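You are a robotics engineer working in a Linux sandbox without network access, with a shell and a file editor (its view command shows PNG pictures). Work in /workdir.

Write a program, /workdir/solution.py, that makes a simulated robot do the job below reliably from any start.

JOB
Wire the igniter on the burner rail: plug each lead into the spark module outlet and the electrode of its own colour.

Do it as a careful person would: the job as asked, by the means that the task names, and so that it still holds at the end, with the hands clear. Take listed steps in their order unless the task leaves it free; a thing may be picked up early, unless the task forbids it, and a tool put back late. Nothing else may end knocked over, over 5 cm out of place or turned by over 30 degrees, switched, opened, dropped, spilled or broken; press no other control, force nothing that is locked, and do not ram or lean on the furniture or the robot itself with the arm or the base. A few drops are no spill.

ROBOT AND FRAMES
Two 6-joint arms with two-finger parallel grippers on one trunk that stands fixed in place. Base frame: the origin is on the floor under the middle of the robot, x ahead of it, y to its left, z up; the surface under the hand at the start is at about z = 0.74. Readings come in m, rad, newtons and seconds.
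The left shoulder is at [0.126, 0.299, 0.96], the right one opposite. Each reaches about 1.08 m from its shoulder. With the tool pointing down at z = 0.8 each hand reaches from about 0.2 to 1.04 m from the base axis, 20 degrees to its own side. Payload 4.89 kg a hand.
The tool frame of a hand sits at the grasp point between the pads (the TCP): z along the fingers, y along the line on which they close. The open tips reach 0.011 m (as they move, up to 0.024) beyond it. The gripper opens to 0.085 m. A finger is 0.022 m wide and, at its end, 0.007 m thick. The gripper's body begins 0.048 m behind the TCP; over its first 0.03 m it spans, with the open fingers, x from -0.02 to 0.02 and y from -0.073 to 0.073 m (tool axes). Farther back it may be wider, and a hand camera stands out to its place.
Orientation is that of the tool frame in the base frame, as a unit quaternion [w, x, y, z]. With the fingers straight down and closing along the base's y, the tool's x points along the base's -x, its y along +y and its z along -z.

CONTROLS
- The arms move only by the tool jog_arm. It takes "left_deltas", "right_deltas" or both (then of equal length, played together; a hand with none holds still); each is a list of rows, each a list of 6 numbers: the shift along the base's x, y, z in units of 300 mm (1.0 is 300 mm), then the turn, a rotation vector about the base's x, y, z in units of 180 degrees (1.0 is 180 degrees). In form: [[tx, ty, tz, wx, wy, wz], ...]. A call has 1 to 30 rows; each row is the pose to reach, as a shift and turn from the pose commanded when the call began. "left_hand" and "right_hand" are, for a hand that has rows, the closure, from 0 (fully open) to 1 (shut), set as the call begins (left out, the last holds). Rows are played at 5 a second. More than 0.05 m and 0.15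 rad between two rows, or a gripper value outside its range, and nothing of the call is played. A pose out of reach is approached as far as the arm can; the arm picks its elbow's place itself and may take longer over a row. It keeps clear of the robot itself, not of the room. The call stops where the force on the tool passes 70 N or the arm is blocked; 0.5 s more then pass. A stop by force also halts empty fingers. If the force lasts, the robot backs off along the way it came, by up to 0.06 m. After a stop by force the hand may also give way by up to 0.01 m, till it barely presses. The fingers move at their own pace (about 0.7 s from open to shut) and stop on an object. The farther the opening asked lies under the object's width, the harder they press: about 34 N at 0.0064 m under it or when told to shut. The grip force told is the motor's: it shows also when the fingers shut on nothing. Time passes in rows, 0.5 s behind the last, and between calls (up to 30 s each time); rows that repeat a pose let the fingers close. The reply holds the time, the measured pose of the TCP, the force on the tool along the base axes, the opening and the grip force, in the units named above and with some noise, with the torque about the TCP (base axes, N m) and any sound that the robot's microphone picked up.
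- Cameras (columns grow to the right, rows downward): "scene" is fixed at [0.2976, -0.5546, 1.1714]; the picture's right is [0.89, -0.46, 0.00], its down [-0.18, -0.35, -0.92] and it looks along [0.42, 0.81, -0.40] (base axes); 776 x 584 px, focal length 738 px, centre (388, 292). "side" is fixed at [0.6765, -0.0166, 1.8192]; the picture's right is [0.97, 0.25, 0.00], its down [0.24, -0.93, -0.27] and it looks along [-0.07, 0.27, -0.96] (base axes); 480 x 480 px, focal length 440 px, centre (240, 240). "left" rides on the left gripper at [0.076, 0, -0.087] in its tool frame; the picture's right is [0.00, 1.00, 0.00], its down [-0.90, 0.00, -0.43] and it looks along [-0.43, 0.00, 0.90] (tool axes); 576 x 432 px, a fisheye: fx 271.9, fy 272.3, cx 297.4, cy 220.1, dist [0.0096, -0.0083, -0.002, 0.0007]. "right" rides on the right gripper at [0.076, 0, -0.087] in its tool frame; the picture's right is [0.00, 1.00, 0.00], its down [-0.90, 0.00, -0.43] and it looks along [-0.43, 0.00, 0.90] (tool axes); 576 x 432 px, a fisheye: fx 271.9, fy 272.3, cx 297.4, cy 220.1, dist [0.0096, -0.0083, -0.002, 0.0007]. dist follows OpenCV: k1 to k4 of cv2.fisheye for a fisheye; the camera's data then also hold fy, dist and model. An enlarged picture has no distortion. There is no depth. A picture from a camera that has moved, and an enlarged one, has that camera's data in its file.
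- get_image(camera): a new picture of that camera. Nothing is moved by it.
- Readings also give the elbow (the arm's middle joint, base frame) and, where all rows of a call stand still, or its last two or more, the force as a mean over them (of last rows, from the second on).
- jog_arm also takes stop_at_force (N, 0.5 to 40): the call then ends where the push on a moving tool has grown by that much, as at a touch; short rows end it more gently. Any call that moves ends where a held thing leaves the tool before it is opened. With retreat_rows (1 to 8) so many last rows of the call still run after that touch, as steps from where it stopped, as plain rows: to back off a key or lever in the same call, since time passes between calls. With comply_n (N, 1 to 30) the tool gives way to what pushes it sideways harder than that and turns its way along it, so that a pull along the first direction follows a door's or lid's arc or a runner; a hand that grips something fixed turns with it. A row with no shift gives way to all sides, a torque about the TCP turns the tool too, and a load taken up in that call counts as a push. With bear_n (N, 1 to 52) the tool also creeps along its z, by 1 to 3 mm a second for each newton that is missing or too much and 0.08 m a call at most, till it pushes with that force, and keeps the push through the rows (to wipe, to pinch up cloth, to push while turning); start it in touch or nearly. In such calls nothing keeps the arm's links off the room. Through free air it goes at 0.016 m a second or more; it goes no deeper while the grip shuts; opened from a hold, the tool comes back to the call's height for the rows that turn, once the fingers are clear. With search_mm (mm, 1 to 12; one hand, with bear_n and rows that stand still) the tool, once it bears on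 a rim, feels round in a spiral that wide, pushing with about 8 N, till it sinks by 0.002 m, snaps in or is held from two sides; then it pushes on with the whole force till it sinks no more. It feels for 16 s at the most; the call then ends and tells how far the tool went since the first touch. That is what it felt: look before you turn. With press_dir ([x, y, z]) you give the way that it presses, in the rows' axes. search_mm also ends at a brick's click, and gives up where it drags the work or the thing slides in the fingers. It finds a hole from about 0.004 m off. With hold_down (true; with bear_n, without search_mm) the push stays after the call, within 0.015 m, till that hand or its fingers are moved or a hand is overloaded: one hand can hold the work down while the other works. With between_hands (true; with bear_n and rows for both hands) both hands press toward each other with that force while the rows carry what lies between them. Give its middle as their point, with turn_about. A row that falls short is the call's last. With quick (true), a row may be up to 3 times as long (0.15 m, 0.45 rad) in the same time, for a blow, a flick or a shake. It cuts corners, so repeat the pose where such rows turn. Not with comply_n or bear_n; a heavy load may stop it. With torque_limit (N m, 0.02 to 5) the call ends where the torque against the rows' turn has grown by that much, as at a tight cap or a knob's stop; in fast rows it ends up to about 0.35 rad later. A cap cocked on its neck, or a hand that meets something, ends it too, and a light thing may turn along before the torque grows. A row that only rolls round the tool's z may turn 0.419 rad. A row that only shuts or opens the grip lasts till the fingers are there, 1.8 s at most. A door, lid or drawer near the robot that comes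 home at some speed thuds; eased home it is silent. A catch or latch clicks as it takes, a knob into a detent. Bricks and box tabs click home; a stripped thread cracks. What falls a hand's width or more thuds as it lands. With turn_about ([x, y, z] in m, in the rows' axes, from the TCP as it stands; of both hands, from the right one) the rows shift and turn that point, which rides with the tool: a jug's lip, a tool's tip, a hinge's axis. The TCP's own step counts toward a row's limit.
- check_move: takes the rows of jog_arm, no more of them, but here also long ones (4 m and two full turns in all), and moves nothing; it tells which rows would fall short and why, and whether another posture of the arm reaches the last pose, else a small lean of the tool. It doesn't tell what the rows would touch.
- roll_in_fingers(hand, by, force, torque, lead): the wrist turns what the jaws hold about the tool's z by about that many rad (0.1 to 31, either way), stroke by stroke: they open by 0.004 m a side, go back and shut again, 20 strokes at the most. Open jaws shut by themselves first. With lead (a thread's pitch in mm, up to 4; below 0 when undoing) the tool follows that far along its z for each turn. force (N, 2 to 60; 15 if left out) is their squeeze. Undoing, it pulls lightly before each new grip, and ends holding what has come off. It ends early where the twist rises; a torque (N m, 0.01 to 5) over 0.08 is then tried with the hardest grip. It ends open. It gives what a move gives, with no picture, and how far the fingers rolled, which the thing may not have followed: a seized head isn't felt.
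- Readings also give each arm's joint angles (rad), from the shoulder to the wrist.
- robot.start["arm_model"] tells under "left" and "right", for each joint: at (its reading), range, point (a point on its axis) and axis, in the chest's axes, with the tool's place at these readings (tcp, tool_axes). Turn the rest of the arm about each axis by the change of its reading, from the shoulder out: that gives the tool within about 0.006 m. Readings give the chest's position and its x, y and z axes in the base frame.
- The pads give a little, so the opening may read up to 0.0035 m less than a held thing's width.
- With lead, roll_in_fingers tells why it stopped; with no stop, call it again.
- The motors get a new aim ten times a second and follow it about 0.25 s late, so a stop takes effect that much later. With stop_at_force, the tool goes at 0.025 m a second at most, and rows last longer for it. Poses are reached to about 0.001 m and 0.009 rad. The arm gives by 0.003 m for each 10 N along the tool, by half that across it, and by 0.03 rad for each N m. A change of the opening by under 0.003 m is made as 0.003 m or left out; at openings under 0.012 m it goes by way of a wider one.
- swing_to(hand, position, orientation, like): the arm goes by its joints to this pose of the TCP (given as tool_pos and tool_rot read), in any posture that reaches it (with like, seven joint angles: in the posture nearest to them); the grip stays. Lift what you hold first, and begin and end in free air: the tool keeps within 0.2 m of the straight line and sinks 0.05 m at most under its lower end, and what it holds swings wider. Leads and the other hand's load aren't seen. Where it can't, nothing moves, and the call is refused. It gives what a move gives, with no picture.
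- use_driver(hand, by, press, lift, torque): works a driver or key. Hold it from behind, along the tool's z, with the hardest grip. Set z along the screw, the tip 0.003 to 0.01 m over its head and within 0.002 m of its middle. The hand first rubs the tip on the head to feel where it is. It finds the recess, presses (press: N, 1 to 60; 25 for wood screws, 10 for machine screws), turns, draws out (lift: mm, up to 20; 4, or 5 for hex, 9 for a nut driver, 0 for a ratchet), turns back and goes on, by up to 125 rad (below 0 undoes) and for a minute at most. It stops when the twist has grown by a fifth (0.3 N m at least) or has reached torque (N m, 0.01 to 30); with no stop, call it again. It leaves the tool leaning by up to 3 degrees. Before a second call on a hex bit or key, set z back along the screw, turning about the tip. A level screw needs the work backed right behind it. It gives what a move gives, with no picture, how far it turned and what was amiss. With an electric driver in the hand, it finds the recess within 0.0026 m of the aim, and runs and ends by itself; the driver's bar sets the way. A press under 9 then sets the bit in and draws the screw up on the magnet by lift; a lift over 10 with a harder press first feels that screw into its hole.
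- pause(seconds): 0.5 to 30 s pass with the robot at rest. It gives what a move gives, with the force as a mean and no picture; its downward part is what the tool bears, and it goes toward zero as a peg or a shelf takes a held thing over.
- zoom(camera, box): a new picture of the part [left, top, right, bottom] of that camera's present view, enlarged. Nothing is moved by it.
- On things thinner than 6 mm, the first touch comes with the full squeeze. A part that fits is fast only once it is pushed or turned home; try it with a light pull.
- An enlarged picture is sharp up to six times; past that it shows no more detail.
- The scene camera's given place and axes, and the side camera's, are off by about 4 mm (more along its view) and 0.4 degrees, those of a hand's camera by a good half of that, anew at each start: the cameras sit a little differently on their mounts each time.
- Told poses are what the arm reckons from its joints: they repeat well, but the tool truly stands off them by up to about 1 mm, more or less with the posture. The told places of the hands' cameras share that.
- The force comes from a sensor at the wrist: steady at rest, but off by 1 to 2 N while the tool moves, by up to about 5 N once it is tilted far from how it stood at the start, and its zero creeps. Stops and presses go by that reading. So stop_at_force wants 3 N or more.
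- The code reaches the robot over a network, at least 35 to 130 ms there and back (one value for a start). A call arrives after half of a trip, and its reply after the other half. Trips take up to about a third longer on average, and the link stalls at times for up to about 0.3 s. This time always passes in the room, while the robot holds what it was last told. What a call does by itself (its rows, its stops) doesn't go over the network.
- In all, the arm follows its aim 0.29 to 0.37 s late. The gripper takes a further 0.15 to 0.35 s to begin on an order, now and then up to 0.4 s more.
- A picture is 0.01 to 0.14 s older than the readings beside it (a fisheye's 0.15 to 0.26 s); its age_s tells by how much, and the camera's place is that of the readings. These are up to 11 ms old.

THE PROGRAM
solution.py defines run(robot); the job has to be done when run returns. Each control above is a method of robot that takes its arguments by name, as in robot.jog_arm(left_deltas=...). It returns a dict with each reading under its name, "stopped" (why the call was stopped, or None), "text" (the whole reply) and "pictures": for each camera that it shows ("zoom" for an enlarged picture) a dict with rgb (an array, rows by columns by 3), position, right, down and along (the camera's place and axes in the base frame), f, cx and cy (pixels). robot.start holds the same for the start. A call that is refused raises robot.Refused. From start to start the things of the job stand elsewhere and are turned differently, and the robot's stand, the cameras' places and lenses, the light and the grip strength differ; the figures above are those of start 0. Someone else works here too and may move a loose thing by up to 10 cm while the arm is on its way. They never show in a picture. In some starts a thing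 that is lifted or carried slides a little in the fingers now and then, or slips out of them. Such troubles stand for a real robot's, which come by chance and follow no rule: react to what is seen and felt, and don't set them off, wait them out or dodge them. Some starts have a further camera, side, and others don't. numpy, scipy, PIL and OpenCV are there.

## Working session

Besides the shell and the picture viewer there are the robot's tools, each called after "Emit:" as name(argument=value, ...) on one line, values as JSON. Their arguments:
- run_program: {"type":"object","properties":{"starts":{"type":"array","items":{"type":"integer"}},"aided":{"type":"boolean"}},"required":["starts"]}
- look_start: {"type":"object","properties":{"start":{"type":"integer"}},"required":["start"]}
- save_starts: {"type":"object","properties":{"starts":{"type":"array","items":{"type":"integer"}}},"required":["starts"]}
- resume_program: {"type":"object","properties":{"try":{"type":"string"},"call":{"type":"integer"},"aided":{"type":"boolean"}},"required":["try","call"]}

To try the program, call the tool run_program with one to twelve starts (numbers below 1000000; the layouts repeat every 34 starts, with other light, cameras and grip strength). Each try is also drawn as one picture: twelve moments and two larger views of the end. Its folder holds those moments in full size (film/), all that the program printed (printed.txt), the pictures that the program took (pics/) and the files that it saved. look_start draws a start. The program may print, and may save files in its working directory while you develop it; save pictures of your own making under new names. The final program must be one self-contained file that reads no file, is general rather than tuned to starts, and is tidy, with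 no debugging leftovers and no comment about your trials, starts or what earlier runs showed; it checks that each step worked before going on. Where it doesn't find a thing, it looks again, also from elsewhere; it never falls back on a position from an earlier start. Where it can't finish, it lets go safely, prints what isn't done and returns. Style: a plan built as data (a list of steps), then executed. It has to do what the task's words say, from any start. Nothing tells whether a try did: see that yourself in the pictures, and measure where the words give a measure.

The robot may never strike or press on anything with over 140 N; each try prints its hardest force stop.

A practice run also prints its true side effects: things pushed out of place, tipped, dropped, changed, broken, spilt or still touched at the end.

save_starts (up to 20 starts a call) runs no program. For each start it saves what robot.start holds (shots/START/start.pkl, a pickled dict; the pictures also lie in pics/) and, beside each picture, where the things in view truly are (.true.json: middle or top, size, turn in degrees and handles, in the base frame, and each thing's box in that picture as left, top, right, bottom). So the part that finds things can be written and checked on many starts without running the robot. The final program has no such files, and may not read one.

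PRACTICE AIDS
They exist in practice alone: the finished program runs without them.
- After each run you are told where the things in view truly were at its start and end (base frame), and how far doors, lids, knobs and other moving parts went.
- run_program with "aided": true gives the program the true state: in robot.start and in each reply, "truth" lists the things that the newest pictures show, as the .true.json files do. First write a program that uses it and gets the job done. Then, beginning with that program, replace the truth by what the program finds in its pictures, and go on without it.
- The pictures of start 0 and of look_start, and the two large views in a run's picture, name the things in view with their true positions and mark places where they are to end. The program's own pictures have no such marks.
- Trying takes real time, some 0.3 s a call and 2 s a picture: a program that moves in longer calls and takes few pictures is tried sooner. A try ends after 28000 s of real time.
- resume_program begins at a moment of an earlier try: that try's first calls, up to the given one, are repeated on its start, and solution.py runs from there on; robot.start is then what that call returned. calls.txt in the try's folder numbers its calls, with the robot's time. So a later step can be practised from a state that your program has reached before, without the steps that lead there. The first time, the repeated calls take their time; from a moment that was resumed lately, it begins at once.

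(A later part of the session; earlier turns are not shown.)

Emit:
run_program(starts=[0,2,11,27], aided=true)

```text
start 0: the program ran to its end; ended at 7069 s after 3957 calls; force stops 0; side effects: none; picture: runs/009_start0/film.png
truly, at the start (base frame, m): yellow igniter lead middle [0.817, 0.678, 0.746]; yellow plug middle [0.716, 0.719, 0.75], turned -100.0 degrees; yellow plug middle [0.708, 0.672, 0.75], turned -100.0 degrees; blue igniter lead middle [0.798, 0.564, 0.746]; blue plug middle [0.697, 0.605, 0.75], turned -100.0 degrees; blue plug middle [0.689, 0.558, 0.75], turned -100.0 degrees; red igniter lead middle [0.701, 0.002, 0.746]; red plug middle [0.594, 0.026, 0.75], turned -90.0 degrees; red plug middle [0.594, -0.022, 0.75], turned -90.0 degrees; green igniter lead middle [0.701, -0.114, 0.746]; green plug middle [0.594, -0.09, 0.75], turned -90.0 degrees; green plug middle [0.594, -0.138, 0.75], turned -90.0 degrees; second lead tray middle [0.668, -0.056, 0.747], turned -90.0 degrees; burner rail middle [0.726, 0.288, 0.766], turned -80.0 degrees; first lead tray middle [0.775, 0.626, 0.747], turned -100.0 degrees
truly, at the end (base frame, m): yellow igniter lead middle [0.758, 0.26, 0.847]; yellow plug middle [0.725, 0.327, 0.803], turned -106.0 degrees; yellow plug middle [0.671, 0.226, 0.803], turned -72.0 degrees; blue igniter lead middle [0.797, 0.546, 0.746]; blue plug middle [0.696, 0.602, 0.751], turned -105.0 degrees; blue plug middle [0.689, 0.53, 0.75], turned -102.0 degrees; red igniter lead middle [0.701, 0.027, 0.746]; red plug middle [0.595, 0.032, 0.751], turned -74.0 degrees; red plug middle [0.596, 0.015, 0.751], turned -93.0 degrees; green igniter lead middle [0.681, 0.204, 0.816]; green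 plug middle [0.652, 0.327, 0.803], turned -76.0 degrees; green plug middle [0.636, 0.046, 0.758], turned -1.0 degrees; burner rail middle [0.725, 0.288, 0.766], turned -80.0 degrees
lectrode: the plug has moved
green electrode: the plug has moved
green electrode: no loose plug of this colour was found
green electrode: no loose plug of this colour was found
blue outlet: no loose plug of this colour was found
blue outlet: no loose plug of this colour was found
blue outlet: no loose plug of this colour was found
blue outlet: no loose plug of this colour was found
blue outlet: no loose plug of this colour was found
blue outlet: no loose plug of this colour was found
blue electrode: the fingers shut to 0.0000 m, which is not a plug's width
blue electrode: no loose plug of this colour was found
blue electrode: the plug has moved
blue electrode: the plug has moved
blue electrode: no loose plug of this colour was found
blue electrode: no loose plug of this colour was found
red outlet: no loose plug of this colour was found
red outlet: no loose plug of this colour was found
red outlet: no loose plug of this colour was found
red outlet: no loose plug of this colour was found
red outlet: no loose plug of this colour was found
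red outlet: no loose plug of this colour was found
red electrode: no loose plug of this colour was found
red electrode: no loose plug of this colour was found
red electrode: no loose plug of this colour was found
red electrode: no loose plug of this colour was found
red electrode: no loose plug of this colour was found
red electrode: no loose plug of this colour was found
green outlet: no loose plug of this colour was found
green outlet: no loose plug of this colour was found
green electrode: the plug has moved
green electrode: the plug has moved
green electrode: no loose plug of this colour was found
green electrode: the plug has moved
green electrode: the plug has moved
green electrode: the plug has moved
blue outlet: no loose plug of this colour was found
blue outlet: no loose plug of this colour was found
blue outlet: no loose plug of this colour was found
blue outlet: no loose plug of this colour was found
blue outlet: no loose plug of this colour was found
blue outlet: no loose plug of this colour was found
blue electrode: no loose plug of this colour was found
blue electrode: no loose plug of this colour was found
blue electrode: no loose plug of this colour was found
blue electrode: no loose plug of this colour was found
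blue electrode: no loose plug of this colour was found
blue electrode: no loose plug of this colour was found
Not plugged in: red outlet, red electrode, green electrode, blue outlet, blue electrode

start 2: the program ran to its end; ended at 8634 s after 4904 calls; force stops 0; side effects: none; picture: runs/009_start2/film.png
truly, at the start (base frame, m): yellow igniter lead middle [0.8, 0.795, 0.746]; yellow plug middle [0.692, 0.777, 0.75], turned -68.0 degrees; yellow plug middle [0.71, 0.732, 0.75], turned -68.0 degrees; blue igniter lead middle [0.843, 0.687, 0.746]; blue plug middle [0.736, 0.669, 0.75], turned -68.0 degrees; blue plug middle [0.754, 0.625, 0.75], turned -68.0 degrees; red igniter lead middle [0.771, 0.104, 0.746]; red plug middle [0.663, 0.115, 0.75], turned -84.0 degrees; red plug middle [0.668, 0.068, 0.75], turned -84.0 degrees; green igniter lead middle [0.784, -0.012, 0.746]; green plug middle [0.676, 0.0, 0.75], turned -84.0 degrees; green plug middle [0.681, -0.048, 0.75], turned -84.0 degrees; second lead tray middle [0.745, 0.042, 0.747], turned -84.0 degrees; burner rail middle [0.687, 0.377, 0.766], turned -91.0 degrees
truly, at the end (base frame, m): yellow igniter lead middle [0.71, 0.343, 0.862]; yellow plug middle [0.695, 0.415, 0.803], turned -111.0 degrees; yellow plug middle [0.621, 0.327, 0.803], turned -87.0 degrees; blue igniter lead middle [0.843, 0.687, 0.746]; blue plug middle [0.736, 0.669, 0.751], turned -68.0 degrees; blue plug middle [0.754, 0.625, 0.751], turned -68.0 degrees; red igniter lead middle [0.771, 0.104, 0.746]; red plug middle [0.663, 0.115, 0.75], turned -84.0 degrees; red plug middle [0.668, 0.068, 0.75], turned -84.0 degrees; green igniter lead middle [0.784, -0.012, 0.746]; green plug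 middle [0.676, 0.0, 0.75], turned -84.0 degrees; green plug middle [0.681, -0.048, 0.75], turned -84.0 degrees; burner rail middle [0.687, 0.377, 0.766], turned -91.0 degrees
found
blue outlet: no loose plug of this colour was found
blue outlet: no loose plug of this colour was found
blue outlet: no loose plug of this colour was found
blue electrode: no loose plug of this colour was found
blue electrode: no loose plug of this colour was found
blue electrode: no loose plug of this colour was found
blue electrode: no loose plug of this colour was found
blue electrode: no loose plug of this colour was found
blue electrode: no loose plug of this colour was found
red outlet: no loose plug of this colour was found
red outlet: no loose plug of this colour was found
red outlet: no loose plug of this colour was found
red outlet: no loose plug of this colour was found
red outlet: no loose plug of this colour was found
red outlet: no loose plug of this colour was found
red electrode: no loose plug of this colour was found
red electrode: no loose plug of this colour was found
red electrode: no loose plug of this colour was found
red electrode: no loose plug of this colour was found
red electrode: no loose plug of this colour was found
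red electrode: no loose plug of this colour was found
green outlet: no loose plug of this colour was found
green outlet: no loose plug of this colour was found
green outlet: no loose plug of this colour was found
green outlet: no loose plug of this colour was found
green outlet: no loose plug of this colour was found
green outlet: no loose plug of this colour was found
green electrode: the plug has moved
green electrode: no loose plug of this colour was found
green electrode: no loose plug of this colour was found
green electrode: no loose plug of this colour was found
green electrode: no loose plug of this colour was found
green electrode: no loose plug of this colour was found
blue outlet: no loose plug of this colour was found
blue outlet: no loose plug of this colour was found
blue outlet: no loose plug of this colour was found
blue outlet: no loose plug of this colour was found
blue outlet: no loose plug of this colour was found
blue outlet: no loose plug of this colour was found
blue electrode: no loose plug of this colour was found
blue electrode: no loose plug of this colour was found
blue electrode: no loose plug of this colour was found
blue electrode: no loose plug of this colour was found
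blue electrode: no loose plug of this colour was found
blue electrode: no loose plug of this colour was found
Not plugged in: red outlet, red electrode, green outlet, green electrode, blue outlet, blue electrode

start 11: the program ran to its end; ended at 8934 s after 4800 calls; force stops 0; side effects: none; picture: runs/009_start11/film.png
truly, at the start (base frame, m): yellow igniter lead middle [0.742, 0.81, 0.746]; yellow plug middle [0.633, 0.808, 0.75], turned -77.0 degrees; yellow plug middle [0.644, 0.762, 0.75], turned -77.0 degrees; blue igniter lead middle [0.768, 0.697, 0.746]; blue plug middle [0.659, 0.695, 0.75], turned -77.0 degrees; blue plug middle [0.67, 0.649, 0.75], turned -77.0 degrees; red igniter lead middle [0.771, 0.129, 0.746]; red plug middle [0.662, 0.128, 0.75], turned -77.0 degrees; red plug middle [0.673, 0.081, 0.75], turned -77.0 degrees; green igniter lead middle [0.797, 0.015, 0.746]; green plug middle [0.688, 0.015, 0.75], turned -77.0 degrees; green plug middle [0.699, -0.032, 0.75], turned -77.0 degrees; second lead tray middle [0.753, 0.065, 0.747], turned -77.0 degrees
truly, at the end (base frame, m): yellow igniter lead middle [0.742, 0.81, 0.746]; yellow plug middle [0.633, 0.808, 0.75], turned -77.0 degrees; yellow plug middle [0.644, 0.762, 0.75], turned -77.0 degrees; blue igniter lead middle [0.768, 0.697, 0.746]; blue plug middle [0.659, 0.695, 0.75], turned -77.0 degrees; blue plug middle [0.67, 0.649, 0.75], turned -77.0 degrees; red igniter lead middle [0.769, 0.145, 0.746]; red plug middle [0.66, 0.154, 0.751], turned -70.0 degrees; red plug middle [0.672, 0.084, 0.751], turned -72.0 degrees; green igniter lead middle [0.708, 0.426, 0.865]; green plug middle [0.622, 0.453, 0.803], turned -96.0 degrees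; green plug middle [0.686, 0.358, 0.803], turned -71.0 degrees; burner rail middle [0.683, 0.396, 0.766], turned -95.0 degrees
r was found
blue outlet: no loose plug of this colour was found
blue outlet: no loose plug of this colour was found
blue outlet: no loose plug of this colour was found
blue electrode: no loose plug of this colour was found
blue electrode: no loose plug of this colour was found
blue electrode: no loose plug of this colour was found
blue electrode: no loose plug of this colour was found
blue electrode: no loose plug of this colour was found
blue electrode: no loose plug of this colour was found
yellow outlet: no loose plug of this colour was found
yellow outlet: no loose plug of this colour was found
yellow outlet: no loose plug of this colour was found
yellow outlet: no loose plug of this colour was found
yellow outlet: no loose plug of this colour was found
yellow outlet: no loose plug of this colour was found
yellow electrode: no loose plug of this colour was found
yellow electrode: no loose plug of this colour was found
yellow electrode: no loose plug of this colour was found
yellow electrode: no loose plug of this colour was found
yellow electrode: the plug has moved
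yellow electrode: no loose plug of this colour was found
red outlet: no loose plug of this colour was found
red outlet: no loose plug of this colour was found
red outlet: no loose plug of this colour was found
red outlet: no loose plug of this colour was found
red outlet: no loose plug of this colour was found
red outlet: no loose plug of this colour was found
red electrode: no loose plug of this colour was found
red electrode: no loose plug of this colour was found
red electrode: no loose plug of this colour was found
red electrode: no loose plug of this colour was found
red electrode: the plug has moved
red electrode: no loose plug of this colour was found
blue outlet: no loose plug of this colour was found
blue outlet: no loose plug of this colour was found
blue outlet: no loose plug of this colour was found
blue outlet: no loose plug of this colour was found
blue outlet: no loose plug of this colour was found
blue outlet: no loose plug of this colour was found
blue electrode: no loose plug of this colour was found
blue electrode: no loose plug of this colour was found
blue electrode: no loose plug of this colour was found
blue electrode: no loose plug of this colour was found
blue electrode: no loose plug of this colour was found
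blue electrode: no loose plug of this colour was found
Not plugged in: red outlet, red electrode, blue outlet, blue electrode, yellow outlet, yellow electrode

start 27: the program did not end by itself; ended at 6425 s after 3532 calls; force stops 0; side effects: none; picture: runs/009_start27/film.png
truly, at the start (base frame, m): yellow igniter lead middle [0.744, 0.795, 0.746]; yellow plug middle [0.638, 0.821, 0.75], turned -92.0 degrees; yellow plug middle [0.636, 0.774, 0.75], turned -92.0 degrees; blue igniter lead middle [0.74, 0.679, 0.746]; blue plug middle [0.635, 0.706, 0.75], turned -92.0 degrees; blue plug middle [0.633, 0.658, 0.75], turned -92.0 degrees; red igniter lead middle [0.821, 0.12, 0.746]; red plug middle [0.712, 0.107, 0.75], turned -71.0 degrees; red plug middle [0.728, 0.062, 0.75], turned -71.0 degrees; green igniter lead middle [0.859, 0.01, 0.746]; green plug middle [0.751, -0.003, 0.75], turned -71.0 degrees; green plug middle [0.767, -0.048, 0.75], turned -71.0 degrees; burner rail middle [0.707, 0.405, 0.766], turned -92.0 degrees
truly, at the end (base frame, m): yellow igniter lead middle [0.707, 0.443, 0.803]; yellow plug middle [0.715, 0.443, 0.803], turned -72.0 degrees; yellow plug middle [0.64, 0.356, 0.803], turned -91.0 degrees; blue igniter lead middle [0.74, 0.67, 0.746]; blue plug middle [0.634, 0.702, 0.751], turned -96.0 degrees; blue plug middle [0.634, 0.645, 0.751], turned -98.0 degrees; red igniter lead middle [0.817, 0.134, 0.746]; red plug middle [0.708, 0.131, 0.751], turned -64.0 degrees; red plug middle [0.728, 0.063, 0.751], turned -67.0 degrees; green igniter lead middle [0.735, 0.425, 0.838]; green plug middle [0.643, 0.458, 0.803], turned -96.0 degrees; green plug middle [0.713, 0.367, 0.803], turned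 -94.0 degrees; burner rail middle [0.707, 0.405, 0.766], turned -92.0 degrees
our was found
red outlet: no loose plug of this colour was found
red outlet: no loose plug of this colour was found
red outlet: no loose plug of this colour was found
red electrode: the plug has moved
red electrode: the plug has moved
red electrode: no loose plug of this colour was found
red electrode: no loose plug of this colour was found
red electrode: the plug has moved
red electrode: no loose plug of this colour was found
green electrode: no loose plug of this colour was found
green electrode: no loose plug of this colour was found
green electrode: no loose plug of this colour was found
green electrode: no loose plug of this colour was found
blue outlet: no loose plug of this colour was found
blue outlet: no loose plug of this colour was found
blue outlet: no loose plug of this colour was found
blue outlet: no loose plug of this colour was found
blue outlet: no loose plug of this colour was found
blue outlet: no loose plug of this colour was found
blue electrode: no loose plug of this colour was found
blue electrode: no loose plug of this colour was found
blue electrode: the plug has moved
blue electrode: no loose plug of this colour was found
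blue electrode: no loose plug of this colour was found
blue electrode: the plug has moved
red outlet: no loose plug of this colour was found
red outlet: the plug has moved
red outlet: the plug has moved
red outlet: no loose plug of this colour was found
red outlet: no loose plug of this colour was found
red outlet: the plug has moved
red electrode: no loose plug of this colour was found
red electrode: no loose plug of this colour was found
red electrode: no loose plug of this colour was found
red electrode: no loose plug of this colour was found
red electrode: no loose plug of this colour was found
red electrode: the plug has moved
blue outlet: no loose plug of this colour was found
blue outlet: no loose plug of this colour was found
blue outlet: no loose plug of this colour was found
blue outlet: no loose plug of this colour was found
blue outlet: no loose plug of this colour was found
blue outlet: no loose plug of this colour was found
blue electrode: no loose plug of this colour was found
blue electrode: the plug has moved
blue electrode: no loose plug of this colour was found
blue electrode: no loose plug of this colour was found
blue electrode: no loose plug of this colour was found
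blue electrode: no loose plug of this colour was found
Not plugged in: red outlet, red electrode, blue outlet, blue electrode
```

```bash
cd /workdir; du -sh runs/009*; df -h . | tail -1; head -120 runs/009_start0/dbg.txt | cut -c1-260
```

```text
1.3G	runs/009_start0
2.1G	runs/009_start11
1.6G	runs/009_start2
1.3G	runs/009_start27
/dev/vda        252G  8.1G   74G  10% /
   3.2     jog#1 [0.4923, 0.5021, 1.0114] F [0.1, 0.0, -0.3] gap 0.0851 0.0 {} right joints allow a turn about the tool's z of: [3.491, -2.443]
   3.2    find_rail [8.000, Rail([0.7254, 0.2897, 0.7925] 10.4)]
   3.2    find_rail [7.522, Rail([0.726, 0.2897, 0.7925] 10.2)]
   3.2    find_rail [4.970, Rail([0.7276, 0.2839, 0.7925] 10.2)]
   3.2    find_rail [8.000, Rail([0.7314, 0.2903, 0.7925] 10.8)]
   3.2 > overview [[0.7254, 0.2897, 0.7925], 0.400] call 1
   7.8    find_rail [6.000, Rail([0.7262, 0.2866, 0.7925] 10.4)]
   7.8 > rail_views [[[0.000, -0.500], [1.400, 0.350], [0.000, 0.700], [-1.400, 0.350]]] call 3
  21.7    holes [2, 3, 1, 0, 7, 5, 4]
  21.7    holes [2, 3, 1, 0, 7, 5, 4, 6]
  21.7    holes [2, 3, 1, 0, 7, 5, 4, 6]
  21.7    holes [2, 3, 1, 0, 7, 5, 4, 6]
  21.7    mount [7, 8, 8, 8] [Rail([0.7254, 0.2876, 0.7929] 10.4), [0.0001, 0.0007, 0.002, -0.0005, 0.0003, 0.0003], arr(med 0.0001 max 0.0002)] [([0.726, 0.288, 0.766], -80.0)]
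  21.7 > overview [[0.75, -0.0129, 0.7529], 0.340] call 11
  25.2    look_for_plugs [[0.75, -0.0129, 0.7529]] -> {red:[Plug(c=[0.5957, -0.023, 0.7514] yaw=0 rise=0.0), Plug(c=[0.5958, 0.0249, 0.7514] yaw=0 rise=0.0), Plug(c=[0.6636, 0.3002, 0.7825] yaw=-165 rise=35.0), Plug(c=[0.7226, 0.4398, 0.7625] yaw=-142 rise=35.
  25.2 > overview [[0.6419, 0.5773, 0.7529], 0.340] call 13
  29.9    look_for_plugs [[0.6419, 0.5773, 0.7529]] -> {red:[Plug(c=[0.5933, 0.0249, 0.7514] yaw=7 rise=0.0), Plug(c=[0.5933, -0.0223, 0.7514] yaw=7 rise=0.0), Plug(c=[0.6553, 0.284, 0.7825] yaw=23 rise=35.0), Plug(c=[0.7125, 0.3924, 0.7825] yaw=68 rise=35.0)]
  29.9 > connect [blue, outlet] call 15
  29.9 > take [[blue, outlet], []] call 15
  29.9 > overview [[0.6637, 0.2503, 0.784], 0.340] call 15
  33.4    look_for_plugs [[0.6637, 0.2503, 0.784]] -> {red:[Plug(c=[0.5972, 0.0436, 0.7825] yaw=23 rise=35.0), Plug(c=[0.5926, -0.0233, 0.7514] yaw=0 rise=0.0), Plug(c=[0.718, 0.4021, 0.7825] yaw=165 rise=35.0)], green:[Plug(c=[0.5974, -0.0622, 0.7825] yaw=38 
  33.4 > measure [blue, Plug(c=[0.6633, 0.2573, 0.7854] yaw=0 rise=0.0)] call 17
  36.1    best_plug [0.608, Plug(c=[0.6644, 0.2538, 0.8016] yaw=98 rise=50.0)]
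  36.1    fit_plug [[pic8, pic9], blue, Plug(c=[0.6644, 0.2538, 0.8016] yaw=98 rise=50.0)] -> [Plug(c=[0.6635, 0.2569, 0.8076] yaw=100 rise=59.4), 0.098] ERR [-25.5, -301.1, 57.6] rise_true 0
  36.1   ! measure TROUBLE the plug did not show clearly
  36.1 > overview [[0.6664, 0.2768, 0.7529], 0.340] call 20
  38.7    look_for_plugs [[0.6664, 0.2768, 0.7529]] -> {red:[Plug(c=[0.5946, 0.0248, 0.7514] yaw=0 rise=0.0), Plug(c=[0.5946, -0.0232, 0.7514] yaw=0 rise=0.0), Plug(c=[0.6579, 0.2941, 0.7854] yaw=-60 rise=0.0), Plug(c=[0.7113, 0.4069, 0.7825] yaw=-53 rise=35.0
  38.7 > measure [blue, Plug(c=[0.7594, 0.1753, 0.7825] yaw=-150 rise=35.0)] call 22
  45.3    best_plug [0.633, Plug(c=[0.7562, 0.1755, 0.7797] yaw=-38 rise=70.0)]
  45.3    fit_plug [[pic11, pic12], blue, Plug(c=[0.7562, 0.1755, 0.7797] yaw=-38 rise=70.0)] -> [Plug(c=[0.7559, 0.1735, 0.7798] yaw=35 rise=83.0), 0.072] ERR [66.9, -384.5, 29.8] rise_true 0
  45.3   ! measure TROUBLE the plug did not show clearly
  45.3 > overview [[0.616, 0.5522, 0.7529], 0.340] call 26
  51.8    look_for_plugs [[0.616, 0.5522, 0.7529]] -> {red:[Plug(c=[0.5937, 0.0244, 0.7514] yaw=7 rise=0.0), Plug(c=[0.5931, -0.0229, 0.7514] yaw=7 rise=0.0), Plug(c=[0.664, 0.2857, 0.7825] yaw=180 rise=35.0), Plug(c=[0.7139, 0.3924, 0.7825] yaw=75 rise=35.0)]
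  51.8 > measure [blue, Plug(c=[0.6702, 0.2509, 0.7825] yaw=172 rise=35.0)] call 29
  59.4    best_plug [0.615, Plug(c=[0.6685, 0.2567, 0.7892] yaw=158 rise=30.0)]
  59.4    fit_plug [[pic14, pic15], blue, Plug(c=[0.6685, 0.2567, 0.7892] yaw=158 rise=30.0)] -> [Plug(c=[0.667, 0.2547, 0.7887] yaw=145 rise=36.4), 0.080] ERR [-22.0, -303.3, 38.7] rise_true 0
  59.4   ! measure TROUBLE the plug did not show clearly
  59.4 > overview [[0.7168, 0.0014, 0.7529], 0.340] call 33
  67.2    look_for_plugs [[0.7168, 0.0014, 0.7529]] -> {red:[Plug(c=[0.5952, -0.0228, 0.7514] yaw=0 rise=0.0), Plug(c=[0.5953, 0.0248, 0.7514] yaw=0 rise=0.0), Plug(c=[0.6559, 0.2986, 0.7854] yaw=0 rise=0.0), Plug(c=[0.7112, 0.4118, 0.7825] yaw=-53 rise=35.0)]
  67.2 > measure [blue, Plug(c=[0.668, 0.2669, 0.7825] yaw=-142 rise=35.0)] call 36
  72.9    best_plug [0.586, Plug(c=[0.6669, 0.2601, 0.7904] yaw=-142 rise=40.0)]
  72.9    fit_plug [[pic17, pic18], blue, Plug(c=[0.6669, 0.2601, 0.7904] yaw=-142 rise=40.0)] -> [Plug(c=[0.6669, 0.2578, 0.7934] yaw=-127 rise=39.5), 0.082] ERR [-22.1, -300.2, 43.4] rise_true 0
  72.9   ! measure TROUBLE the plug did not show clearly
  72.9 > overview [[0.8238, 0.3056, 0.7529], 0.340] call 39
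  78.6    look_for_plugs [[0.8238, 0.3056, 0.7529]] -> {red:[Plug(c=[0.6438, 0.2953, 0.7625] yaw=-75 rise=35.0), Plug(c=[0.593, 0.026, 0.7514] yaw=0 rise=0.0), Plug(c=[0.5924, -0.0218, 0.7514] yaw=0 rise=0.0), Plug(c=[0.7121, 0.4067, 0.7825] yaw=-112 rise=35.0
  78.6 > measure [blue, Plug(c=[0.7537, 0.1702, 0.7825] yaw=128 rise=35.0)] call 41
  83.9    best_plug [0.639, Plug(c=[0.7559, 0.1798, 0.7947] yaw=-135 rise=70.0)]
  83.9    fit_plug [[pic20, pic21], blue, Plug(c=[0.7559, 0.1798, 0.7947] yaw=-135 rise=70.0)] -> [Plug(c=[0.7535, 0.1767, 0.788] yaw=170 rise=80.5), 0.333] ERR [64.5, -381.3, 38.0] rise_true 0
  83.9   ! measure TROUBLE the plug did not show clearly
  83.9 > overview [[0.7734, 0.581, 0.7529], 0.340] call 44
  89.2    look_for_plugs [[0.7734, 0.581, 0.7529]] -> {red:[Plug(c=[0.6592, 0.2825, 0.7825] yaw=135 rise=35.0), Plug(c=[0.7136, 0.3934, 0.7825] yaw=135 rise=35.0)], green:[Plug(c=[0.6524, 0.3165, 0.7825] yaw=128 rise=35.0), Plug(c=[0.7417, 0.2397, 0.7825] yaw=
  89.2 > measure [blue, Plug(c=[0.6654, 0.2482, 0.7825] yaw=135 rise=35.0)] call 46
  94.7    best_plug [0.670, Plug(c=[0.6678, 0.2582, 0.7922] yaw=128 rise=30.0)]
  94.7    fit_plug [[pic23, pic24], blue, Plug(c=[0.6678, 0.2582, 0.7922] yaw=128 rise=30.0)] -> [Plug(c=[0.6659, 0.2594, 0.7944] yaw=112 rise=35.3), 0.165] ERR [-23.1, -298.6, 44.4] rise_true 0
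  94.7   ! measure TROUBLE the plug did not show clearly
  94.7 > overview [[0.8742, 0.0302, 0.7529], 0.340] call 49
 100.3    look_for_plugs [[0.8742, 0.0302, 0.7529]] -> {red:[Plug(c=[0.6583, 0.2971, 0.7811] yaw=-8 rise=60.0), Plug(c=[0.7123, 0.4104, 0.7811] yaw=-75 rise=60.0)], green:[Plug(c=[0.7425, 0.2574, 0.7811] yaw=-150 rise=60.0)], blue:[Plug(c=[0.6645, 0.2658, 0.78
 100.3 > measure [blue, Plug(c=[0.6645, 0.2658, 0.7811] yaw=-135 rise=60.0)] call 51
 105.8    best_plug [0.608, Plug(c=[0.6673, 0.2606, 0.7888] yaw=-128 rise=40.0)]
 105.8    fit_plug [[pic26, pic27], blue, Plug(c=[0.6673, 0.2606, 0.7888] yaw=-128 rise=40.0)] -> [Plug(c=[0.6673, 0.2586, 0.7935] yaw=-108 rise=39.4), 0.088] ERR [-21.7, -299.4, 43.5] rise_true 0
 105.8   ! measure TROUBLE the plug did not show clearly
 105.8   ! take TROUBLE no loose plug of this colour was found
 105.8 > recover [blue] call 54
 105.8 > let_go [[0.0, 0.0, 0.03]] call 54
 108.3     jog#55 [0.5331, 0.3286, 0.9431] F [0.8, -0.2, 0.1] gap 0.0224 0.1 {} 
 110.2     jog#56 [0.5327, 0.3284, 0.9725] F [0.4, -0.4, -0.2] gap 0.0224 0.0 {'stop_at_force': 6} 
 110.2 > take [[blue, outlet], []] call 56
 110.2 > overview [[0.6637, 0.2649, 0.7832], 0.340] call 56
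 115.1    look_for_plugs [[0.6637, 0.2649, 0.7832]] -> {red:[Plug(c=[0.5966, 0.0456, 0.7825] yaw=23 rise=35.0), Plug(c=[0.5927, -0.0223, 0.7514] yaw=0 rise=0.0), Plug(c=[0.7112, 0.4067, 0.7825] yaw=-53 rise=35.0)], green:[Plug(c=[0.5969, -0.0601, 0.7825] yaw=3
 115.1 > measure [blue, Plug(c=[0.6628, 0.2583, 0.7854] yaw=0 rise=0.0)] call 58
 117.8    best_plug [0.616, Plug(c=[0.6632, 0.2603, 0.7978] yaw=-60 rise=40.0)]
 117.8    fit_plug [[pic29, pic30], blue, Plug(c=[0.6632, 0.2603, 0.7978] yaw=-60 rise=40.0)] -> [Plug(c=[0.6635, 0.26, 0.795] yaw=-57 rise=54.6), 0.149] ERR [-25.5, -298.0, 45.0] rise_true 0
 117.8   ! measure TROUBLE the plug did not show clearly
 117.8 > overview [[0.6664, 0.2768, 0.7529], 0.340] call 61
 120.5    look_for_plugs [[0.6664, 0.2768, 0.7529]] -> {red:[Plug(c=[0.5926, 0.0252, 0.7514] yaw=0 rise=0.0), Plug(c=[0.5949, -0.0223, 0.7514] yaw=0 rise=0.0), Plug(c=[0.6572, 0.2934, 0.7854] yaw=-30 rise=0.0), Plug(c=[0.7118, 0.4068, 0.7825] yaw=-53 rise=35.0
 120.5 > measure [blue, Plug(c=[0.7596, 0.1756, 0.7825] yaw=-150 rise=35.0)] call 63
 127.1    best_plug [0.630, Plug(c=[0.7559, 0.1774, 0.7881] yaw=-128 rise=70.0)]
 127.1    fit_plug [[pic32, pic33], blue, Plug(c=[0.7559, 0.1774, 0.7881] yaw=-128 rise=70.0)] -> [Plug(c=[0.7564, 0.1773, 0.7914] yaw=-130 rise=65.5), 0.235] ERR [67.4, -380.7, 41.4] rise_true 0
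 127.1   ! measure TROUBLE the plug did not show clearly
 127.1 > overview [[0.616, 0.5522, 0.7529], 0.340] call 67
 133.8    look_for_plugs [[0.616, 0.5522, 0.7529]] -> {red:[Plug(c=[0.5931, 0.0245, 0.7514] yaw=7 rise=0.0), Plug(c=[0.5934, -0.0234, 0.7514] yaw=7 rise=0.0), Plug(c=[0.656, 0.2836, 0.7825] yaw=30 rise=35.0), Plug(c=[0.7139, 0.3921, 0.7825] yaw=75 rise=35.0)],
 133.8 > measure [blue, Plug(c=[0.6701, 0.251, 0.7825] yaw=172 rise=35.0)] call 70
 141.3    best_plug [0.619, Plug(c=[0.6685, 0.2568, 0.7892] yaw=158 rise=30.0)]
 141.3    fit_plug [[pic35, pic36], blue, Plug(c=[0.6685, 0.2568, 0.7892] yaw=158 rise=30.0)] -> [Plug(c=[0.6669, 0.2548, 0.7889] yaw=145 rise=36.4), 0.073] ERR [-22.1, -303.2, 38.9] rise_true 0
 141.3   ! measure TROUBLE the plug did not show clearly
 141.3 > overview [[0.7168, 0.0014, 0.7529], 0.340] call 74
 148.9    look_for_plugs [[0.7168, 0.0014, 0.7529]] -> {red:[Plug(c=[0.5952, -0.0232, 0.7514] yaw=0 rise=0.0), Plug(c=[0.5955, 0.0249, 0.7514] yaw=0 rise=0.0), Plug(c=[0.6562, 0.2981, 0.7854] yaw=0 rise=0.0), Plug(c=[0.7113, 0.4115, 0.7825] yaw=-53 rise=35.0)]
 148.9 > measure [blue, Plug(c=[0.6682, 0.2668, 0.7825] yaw=-142 rise=35.0)] call 77
 154.7    best_plug [0.606, Plug(c=[0.6686, 0.2588, 0.7918] yaw=-135 rise=40.0)]
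 154.7    fit_plug [[pic38, pic39], blue, Plug(c=[0.6686, 0.2588, 0.7918] yaw=-135 rise=40.0)] -> [Plug(c=[0.6673, 0.2561, 0.7953] yaw=-127 rise=40.0), 0.113] ERR [-21.7, -301.9, 45.3] rise_true 0
 154.7   ! measure TROUBLE the plug did not show clearly
 154.7 > overview [[0.8238, 0.3056, 0.7529], 0.340] call 80
 160.3    look_for_plugs [[0.8238, 0.3056, 0.7529]] -> {red:[Plug(c=[0.6534, 0.2882, 0.7825] yaw=75 rise=35.0), Plug(c=[0.5954, 0.026, 0.7514] yaw=0 rise=0.0), Plug(c=[0.5929, -0.0218, 0.7514] yaw=0 rise=0.0), Plug(c=[0.7114, 0.4048, 0.784] yaw=-112 rise=35.0)
 160.3 > measure [blue, Plug(c=[0.7542, 0.1704, 0.7825] yaw=135 rise=35.0)] call 82
 165.8    best_plug [0.641, Plug(c=[0.754, 0.1724, 0.7822] yaw=-165 rise=60.0)]
 165.8    fit_plug [[pic41, pic42], blue, Plug(c=[0.754, 0.1724, 0.7822] yaw=-165 rise=60.0)] -> [Plug(c=[0.7536, 0.1763, 0.7875] yaw=165 rise=81.2), 0.204] ERR [64.6, -381.7, 37.5] rise_true 0
 165.8   ! measure TROUBLE the plug did not show clearly
 165.8 > overview [[0.7734, 0.581, 0.7529], 0.340] call 85
 171.2    look_for_plugs [[0.7734, 0.581, 0.7529]] -> {red:[Plug(c=[0.6587, 0.2824, 0.7825] yaw=135 rise=35.0), Plug(c=[0.7128, 0.3929, 0.7825] yaw=128 rise=35.0)], green:[Plug(c=[0.6454, 0.3185, 0.7825] yaw=15 rise=35.0), Plug(c=[0.7411, 0.2397, 0.7825] yaw=1
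 171.2 > measure [blue, Plug(c=[0.665, 0.2481, 0.7825] yaw=135 rise=35.0)] call 87
 176.8    best_plug [0.668, Plug(c=[0.6666, 0.2548, 0.7892] yaw=128 rise=30.0)]
 176.8    fit_plug [[pic44, pic45], blue, Plug(c=[0.6666, 0.2548, 0.7892] yaw=128 rise=30.0)] -> [Plug(c=[0.6644, 0.2543, 0.789] yaw=114 rise=34.7), 0.089] ERR [-24.6, -303.7, 39.0] rise_true 0
 176.8   ! measure TROUBLE the plug did not show clearly
 176.8 > overview [[0.8742, 0.0302, 0.7529], 0.340] call 90
 182.4    look_for_plugs [[0.8742, 0.0302, 0.7529]] -> {red:[Plug(c=[0.6592, 0.2976, 0.7811] yaw=-15 rise=60.0), Plug(c=[0.7165, 0.4115, 0.7825] yaw=-112 rise=35.0)], green:[Plug(c=[0.7435, 0.2588, 0.7825] yaw=-135 rise=35.0)], blue:[Plug(c=[0.6641, 0.2621, 0.
 182.4 > measure [blue, Plug(c=[0.6641, 0.2621, 0.7854] yaw=112 rise=0.0)] call 92
 187.3    best_plug [0.645, Plug(c=[0.6655, 0.2668, 0.7849] yaw=-112 rise=30.0)]
 187.3    fit_plug [[pic47, pic48], blue, Plug(c=[0.6655, 0.2668, 0.7849] yaw=-112 rise=30.0)] -> [Plug(c=[0.6643, 0.2658, 0.7847] yaw=-111 rise=37.6), 0.158] ERR [-24.7, -292.2, 34.7] rise_true 0
 187.3   ! measure TROUBLE the plug did not show clearly
 187.3   ! take TROUBLE no loose plug of this colour was found
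 187.3 > recover [blue] call 95
 187.3 > let_go [[0.0, 0.0, 0.03]] call 95
 188.8     jog#96 [0.516, 0.2542, 0.9447] F [0.8, 0.0, 0.2] gap 0.0224 0.0 {} 
 190.7     jog#97 [0.516, 0.2543, 0.9747] F [0.4, 0.3, -0.1] gap 0.0224 0.1 {'stop_at_force': 6} 
 190.7 > take [[blue, outlet], []] call 97
 190.7 > overview [[0.6632, 0.2644, 0.7854], 0.340] call 97
 195.0    look_for_plugs [[0.6632, 0.2644, 0.7854]] -> {red:[Plug(c=[0.597, 0.0453, 0.7825] yaw=23 rise=35.0), Plug(c=[0.5947, -0.023, 0.7514] yaw=0 rise=0.0), Plug(c=[0.7116, 0.4067, 0.7825] yaw=-53 rise=35.0)], green:[Plug(c=[0.5974, -0.0608, 0.7825] yaw=38 
 195.0 > measure [blue, Plug(c=[0.6633, 0.2566, 0.7854] yaw=45 rise=0.0)] call 99
 198.1    best_plug [0.610, Plug(c=[0.6618, 0.2592, 0.7982] yaw=-15 rise=30.0)]
 198.1    fit_plug [[pic50, pic51], blue, Plug(c=[0.6618, 0.2592, 0.7982] yaw=-15 rise=30.0)] -> [Plug(c=[0.6631, 0.2584, 0.7977] yaw=-15 rise=48.8), 0.124] ERR [-25.9, -299.6, 47.7] rise_true 0
```

```bash
cd /workdir && ls -la runs/009_start0 | head -12; for s in 0 2 11 27; do echo == $s; grep -n -E "mount|choose_grasp|likeness|check_hold|plug_in|snap|stopped|shifted|END" runs/009_start$s/dbg.txt | wc -l; done; awk '/choose_grasp/{f=1} /> (take|recover|connect)/{f=0} f' runs/009_start0/dbg.txt | sed 's/the force on the tool changed.*//; s/it sank and bears.*//' | cut -c1-250 | head -90
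```

```text
total 656872
drwxr-xr-x  4 agent agent      4096 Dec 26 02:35 .
drwxr-xr-x 17 agent agent      4096 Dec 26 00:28 ..
-rw-r--r--  1 agent agent     82631 Jan  1  1970 calls.txt
-rw-r--r--  1 agent agent    766113 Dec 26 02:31 dbg.txt
drwxr-xr-x  2 agent agent      4096 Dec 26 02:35 film
-rw-r--r--  1 agent agent   1259457 Jan  1  1970 film.png
-rw-r--r--  1 agent agent 670293670 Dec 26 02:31 log.pkl
drwxr-xr-x  2 agent agent    135168 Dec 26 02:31 pics
-rw-r--r--  1 agent agent      5431 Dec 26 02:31 printed.txt
-rw-r--r--  1 agent agent     56438 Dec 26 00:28 solution.py
== 0
71
== 2
36
== 11
29
== 27
100
 606.3    choose_grasp [Plug(c=[0.7511, 0.1794, 0.7947] yaw=-99 rise=-34.3), [blue, electrode], [..13], []] -> Grasp(yaw=-89 lean=10 d=0.0070 o=0.030) 
 612.2     jog#321 [0.7596, 0.2064, 0.9148] F [-1.0, -0.1, -0.6] gap 0.0304 0.0 {} 
 615.4     jog#322 [0.75, 0.1616, 0.9109] F [0.9, -2.7, -0.4] gap 0.0304 0.1 {} 
 616.9     jog#323 [0.7502, 0.1622, 0.8653] F [0.9, -2.7, 0.1] gap 0.0304 0.1 {} 
 616.9    likeness pic163 blue 0.25
 616.9   ! take TROUBLE the plug has moved
 656.9    choose_grasp [Plug(c=[0.751, 0.1802, 0.7951] yaw=-98 rise=-33.9), [blue, electrode], [..13], [Grasp(yaw=-89 lean=10 d=0.0070 o=0.030)]] -> Grasp(yaw=-89 lean=-15 d=0.0070 o=0.030) 
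 662.8     jog#346 [0.7601, 0.212, 0.9149] F [0.5, 0.5, -0.3] gap 0.0304 0.0 {} 
 665.9     jog#347 [0.7501, 0.1716, 0.9106] F [0.9, -1.1, 0.0] gap 0.0304 0.0 {} 
 667.2     jog#348 [0.7499, 0.1715, 0.8721] F [0.7, -1.3, 0.3] gap 0.0304 0.1 {} 
 667.2    likeness pic173 blue 0.46
 667.2    fit_plug [[pic172, pic173], blue, Plug(c=[0.751, 0.1802, 0.7951] yaw=-98 rise=-33.9)] -> [Plug(c=[0.7527, 0.1813, 0.7992] yaw=-105 rise=-40.9), 0.278] ERR [63.7, -376.7, 49.2] rise_true 0
 670.4     jog#350 [0.7515, 0.1709, 0.8147] F [0.6, -2.2, 0.4] gap 0.0304 0.0 {'stop_at_force': 4} 
 671.9     jog#351 [0.7537, 0.1708, 0.8152] F [8.2, -2.4, 0.3] gap 0.0228 33.8 {} 
 671.9   ! take TROUBLE the fingers shut to 0.0228 m, which is not a plug's width
 775.0    choose_grasp [Plug(c=[0.751, 0.1795, 0.7946] yaw=-99 rise=-34.2), [blue, electrode], [..13], [Grasp(yaw=-89 lean=10 d=0.0070 o=0.030), Grasp(yaw=-89 lean=-15 d=0.0 -> Grasp(yaw=-99 lean=-30 d=0.0070 o=0.030) 
 780.9     jog#410 [0.7607, 0.2179, 0.9154] F [1.0, -0.6, 0.1] gap 0.0304 0.1 {} 
 784.2     jog#411 [0.7499, 0.1763, 0.9105] F [1.1, -0.4, -0.1] gap 0.0304 0.1 {} 
 785.5     jog#412 [0.75, 0.1764, 0.8757] F [1.1, -0.4, -0.1] gap 0.0304 0.0 {} 
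 785.5    likeness pic204 blue 0.50
 785.5    fit_plug [[pic203, pic204], blue, Plug(c=[0.751, 0.1795, 0.7946] yaw=-99 rise=-34.2)] -> [Plug(c=[0.7527, 0.1801, 0.7984] yaw=-108 rise=-43.9), 0.343] ERR [63.7, -377.9, 48.4] rise_true 0
 788.6     jog#414 [0.7511, 0.1735, 0.8188] F [1.2, -1.0, 0.4] gap 0.0304 0.1 {'stop_at_force': 4} 
 789.9     jog#415 [0.7509, 0.1736, 0.8186] F [1.3, -1.3, 0.5] gap 0.0 27.1 {} 
 789.9   ! take TROUBLE the fingers shut to 0.0000 m, which is not a plug's width
 804.2    choose_grasp [Plug(c=[0.752, 0.1733, 0.7937] yaw=43 rise=58.7), [blue, electrode], [..12], [Grasp(yaw=-89 lean=10 d=0.0070 o=0.030), Grasp(yaw=-89 lean=-15 d=0.007 -> Grasp(yaw=43 lean=45 d=0.0070 o=0.030) 
 806.9     jog#424 [0.7475, 0.1694, 0.911] F [1.4, -0.7, 0.5] gap 0.03 0.0 {} 
 808.2     jog#425 [0.7473, 0.1695, 0.8782] F [1.5, -1.0, 0.4] gap 0.03 0.0 {} 
 808.2    likeness pic208 blue 0.30
 808.2   ! take TROUBLE the plug has moved
 872.9    choose_grasp [Plug(c=[0.7077, 0.6707, 0.7512] yaw=-10 rise=0.6), [yellow, outlet], [..11], []] -> Grasp(yaw=-10 lean=45 d=0.0070 o=0.030) 
 875.7     jog#462 [0.7243, 0.6681, 0.9104] F [-1.4, 0.0, -0.1] gap 0.03 0.0 {} 
 877.4     jog#463 [0.7247, 0.6679, 0.8286] F [-1.3, -0.6, -0.4] gap 0.03 0.0 {} 
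 877.4    likeness pic224 yellow 1.00
 877.4    fit_plug [[pic223, pic224], yellow, Plug(c=[0.7077, 0.6707, 0.7512] yaw=-10 rise=0.6)] -> [Plug(c=[0.7077, 0.671, 0.752] yaw=-10 rise=0.2), 0.940] ERR [-0.3, -1.0, 2.0] rise_true 0
 880.7     jog#465 [0.7247, 0.6679, 0.7694] F [-1.1, -0.5, -0.1] gap 0.03 0.1 {'stop_at_force': 4} 
 882.2     jog#466 [0.7247, 0.668, 0.7694] F [-1.2, -0.3, 0.2] gap 0.0129 33.9 {} 
 882.2 > plug_in [[yellow, outlet]] call 466
 885.2     jog#467 [0.7201, 0.6414, 0.8193] F [-1.4, -0.4, -1.2] gap 0.0129 33.9 {'stop_at_force': 8} 
 891.4     jog#468 [0.7029, 0.5347, 0.9056] F [2.9, -1.6, 0.6] gap 0.0129 34.1 {'stop_at_force': 8} 
 905.2     jog#469 [0.653, 0.2226, 0.8956] F [3.3, -1.3, 0.2] gap 0.0129 33.4 {'stop_at_force': 8} 
 905.2 > aim [[yellow, outlet]] call 469
 905.2    holes [2, 1, 0, 5, 4, 6]
 905.2    shifted_rail [pic225, Rail([0.7254, 0.2876, 0.7929] 10.4), {2:[488.2245, 355.1971], 1:[387.4676, 355.178], 0:[286.5676, 355.1302], 5:[313.4698, 457.6236], 4:[154.5 -> Rail([0.7252, 0.2877, 0.7929] 10.3) 
 905.2    aim  -> [0.6704, 0.2259, 0.7929] 
 905.2 > check_hold [yellow] call 470
 905.2    fit_plug [[pic226], yellow, Plug(c=[0.6708, 0.2252, 0.8779] yaw=-80 rise=89.9)] -> [Plug(c=[0.671, 0.2253, 0.8784] yaw=6 rise=86.9), 1.000] ERR [0.0, -0.7, 0.4] rise_true 85
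 906.4     jog#472 [0.6514, 0.223, 0.895] F [3.1, -1.1, 0.8] gap 0.0129 33.6 {'stop_at_force': 8} 
 909.4     jog#473 [0.6516, 0.2233, 0.8379] F [2.7, -1.9, 1.1] gap 0.0129 33.5 {'stop_at_force': 5} 
 913.9     jog#474 [0.6506, 0.2231, 0.8178] F [3.2, -1.2, 2.9] gap 0.0129 34.0 {'bear_n': 20} the left tool went since the first touch: [-0.0014, -0.0002, -0.011] | heard: snap | stopped in row 11 (left hand): 
 913.9 > let_go [[-0.0778, -0.0144, 0.0612]] call 474
 915.1     jog#475 [0.6506, 0.2231, 0.8178] F [3.1, -1.9, 1.6] gap 0.0215 0.0 {} 
 919.9     jog#476 [0.5724, 0.2089, 0.8785] F [3.7, -2.4, 0.3] gap 0.0215 0.0 {'stop_at_force': 6} 
 919.9    plug_in  -> True 
 936.3    choose_grasp [Plug(c=[0.7279, 0.5326, 0.7541] yaw=-90 rise=15.4), [yellow, electrode], [..10], []] -> Grasp(yaw=-90 lean=45 d=0.0070 o=0.030) 
 938.8     jog#488 [0.728, 0.5202, 0.9108] F [1.4, -2.3, 0.4] gap 0.0297 0.0 {} 
 940.3     jog#489 [0.7282, 0.5205, 0.8354] F [1.0, -1.9, 0.5] gap 0.0297 0.0 {} 
 940.3    likeness pic233 yellow 1.00
 940.3    fit_plug [[pic232, pic233], yellow, Plug(c=[0.7279, 0.5326, 0.7541] yaw=-90 rise=15.4)] -> [Plug(c=[0.728, 0.5326, 0.7544] yaw=-90 rise=15.5), 0.978] ERR [0.0, -0.4, 1.4] rise_true 15
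 943.6     jog#491 [0.7292, 0.5203, 0.7765] F [2.1, -2.6, 2.3] gap 0.0297 0.1 {'stop_at_force': 4} 
 944.9     jog#492 [0.7281, 0.5208, 0.7756] F [0.0, -1.7, 0.6] gap 0.0129 33.7 {} 
 944.9 > plug_in [[yellow, electrode]] call 492
 947.7     jog#493 [0.7272, 0.5082, 0.8254] F [0.7, -2.0, -0.5] gap 0.0129 33.7 {'stop_at_force': 8} 
 952.1     jog#494 [0.722, 0.4617, 0.9046] F [2.7, -1.7, 0.5] gap 0.0129 33.6 {'stop_at_force': 8} 
 958.8     jog#495 [0.7082, 0.3235, 0.8948] F [3.2, -1.6, 0.7] gap 0.0129 33.6 {'stop_at_force': 8} 
 958.8 > aim [[yellow, electrode]] call 495
 958.8    holes [2, 3, 7, 5, 6]
 958.8    shifted_rail [pic234, Rail([0.7254, 0.2876, 0.7929] 10.4), {2:[178.1128, 100.173], 3:[352.9706, 101.3874], 7:[510.2147, 354.715], 5:[58.9777, 352.7616], 6:[284.962 -> Rail([0.7249, 0.2874, 0.7929] 10.3) 
 958.8    aim  -> [0.725, 0.3261, 0.7929] 
 958.8 > check_hold [yellow] call 496
 958.8    fit_plug [[pic235], yellow, Plug(c=[0.7256, 0.3255, 0.8754] yaw=100 rise=89.9)] -> [Plug(c=[0.7255, 0.3258, 0.8757] yaw=7 rise=87.3), 1.000] ERR [-0.5, -1.2, -0.3] rise_true 84
 960.0     jog#498 [0.7078, 0.3236, 0.8958] F [3.1, -1.6, 0.6] gap 0.0129 33.5 {'stop_at_force': 8} 
 962.9     jog#499 [0.7072, 0.3235, 0.8408] F [2.9, -2.0, 1.0] gap 0.0129 33.8 {'stop_at_force': 5} 
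 967.3     jog#500 [0.7061, 0.3233, 0.8199] F [3.3, -1.7, 1.8] gap 0.0129 33.9 {'bear_n': 20} the left tool went since the first touch: [-0.0017, -0.0005, -0.0107] | heard: snap | stopped in row 11 (left hand): 
 967.3 > let_go [[-0.0768, -0.0147, 0.0623]] call 500
 968.6     jog#501 [0.7061, 0.3233, 0.8199] F [2.8, -2.3, 1.0] gap 0.0215 0.0 {} 
 973.3     jog#502 [0.6294, 0.3088, 0.8816] F [3.0, -1.9, 1.3] gap 0.0215 0.1 {'stop_at_force': 6} 
 973.3    plug_in  -> True 
1485.7    choose_grasp [Plug(c=[0.7405, 0.2466, 0.7865] yaw=130 rise=78.5), [green, electrode], [..11], []] -> Grasp(yaw=121 lean=40 d=0.0070 o=0.022) 
1489.0     jog#777 [0.7483, 0.2335, 0.9108] F [-0.1, -1.7, -0.4] gap 0.0215 0.0 {} 
1490.5     jog#778 [0.7481, 0.2336, 0.8669] F [0.4, -1.6, 0.1] gap 0.0215 0.0 {} 
1490.5    likeness pic377 green 0.12
1490.5   ! take TROUBLE the plug has moved
1580.7    choose_grasp [Plug(c=[0.7428, 0.2515, 0.7927] yaw=107 rise=49.7), [green, electrode], [..9], [Grasp(yaw=121 lean=40 d=0.0070 o=0.022)]] -> Grasp(yaw=107 lean=45 d=0.0070 o=0.030) 
1583.2     jog#830 [0.7436, 0.2493, 0.9103] F [0.9, -1.1, 0.0] gap 0.0297 0.0 {} 
1584.5     jog#831 [0.7436, 0.2493, 0.878] F [1.2, -1.4, 0.2] gap 0.0297 0.0 {} 
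1584.5    likeness pic402 green 0.32
1584.5   ! take TROUBLE the plug has moved
2340.7    choose_grasp [Plug(c=[0.7118, 0.4013, 0.7867] yaw=-155 rise=81.5), [red, electrode], [..11], []] -> Grasp(yaw=-155 lean=45 d=0.0070 o=0.030) 
2344.3     jog#1287 [0.7253, 0.4066, 0.9108] F [-0.9, 0.0, -0.4] gap 0.0297 0.1 {} 
2345.8     jog#1288 [0.7253, 0.4063, 0.867] F [-0.1, 0.1, -0.7] gap 0.0297 0.1 {} 
```

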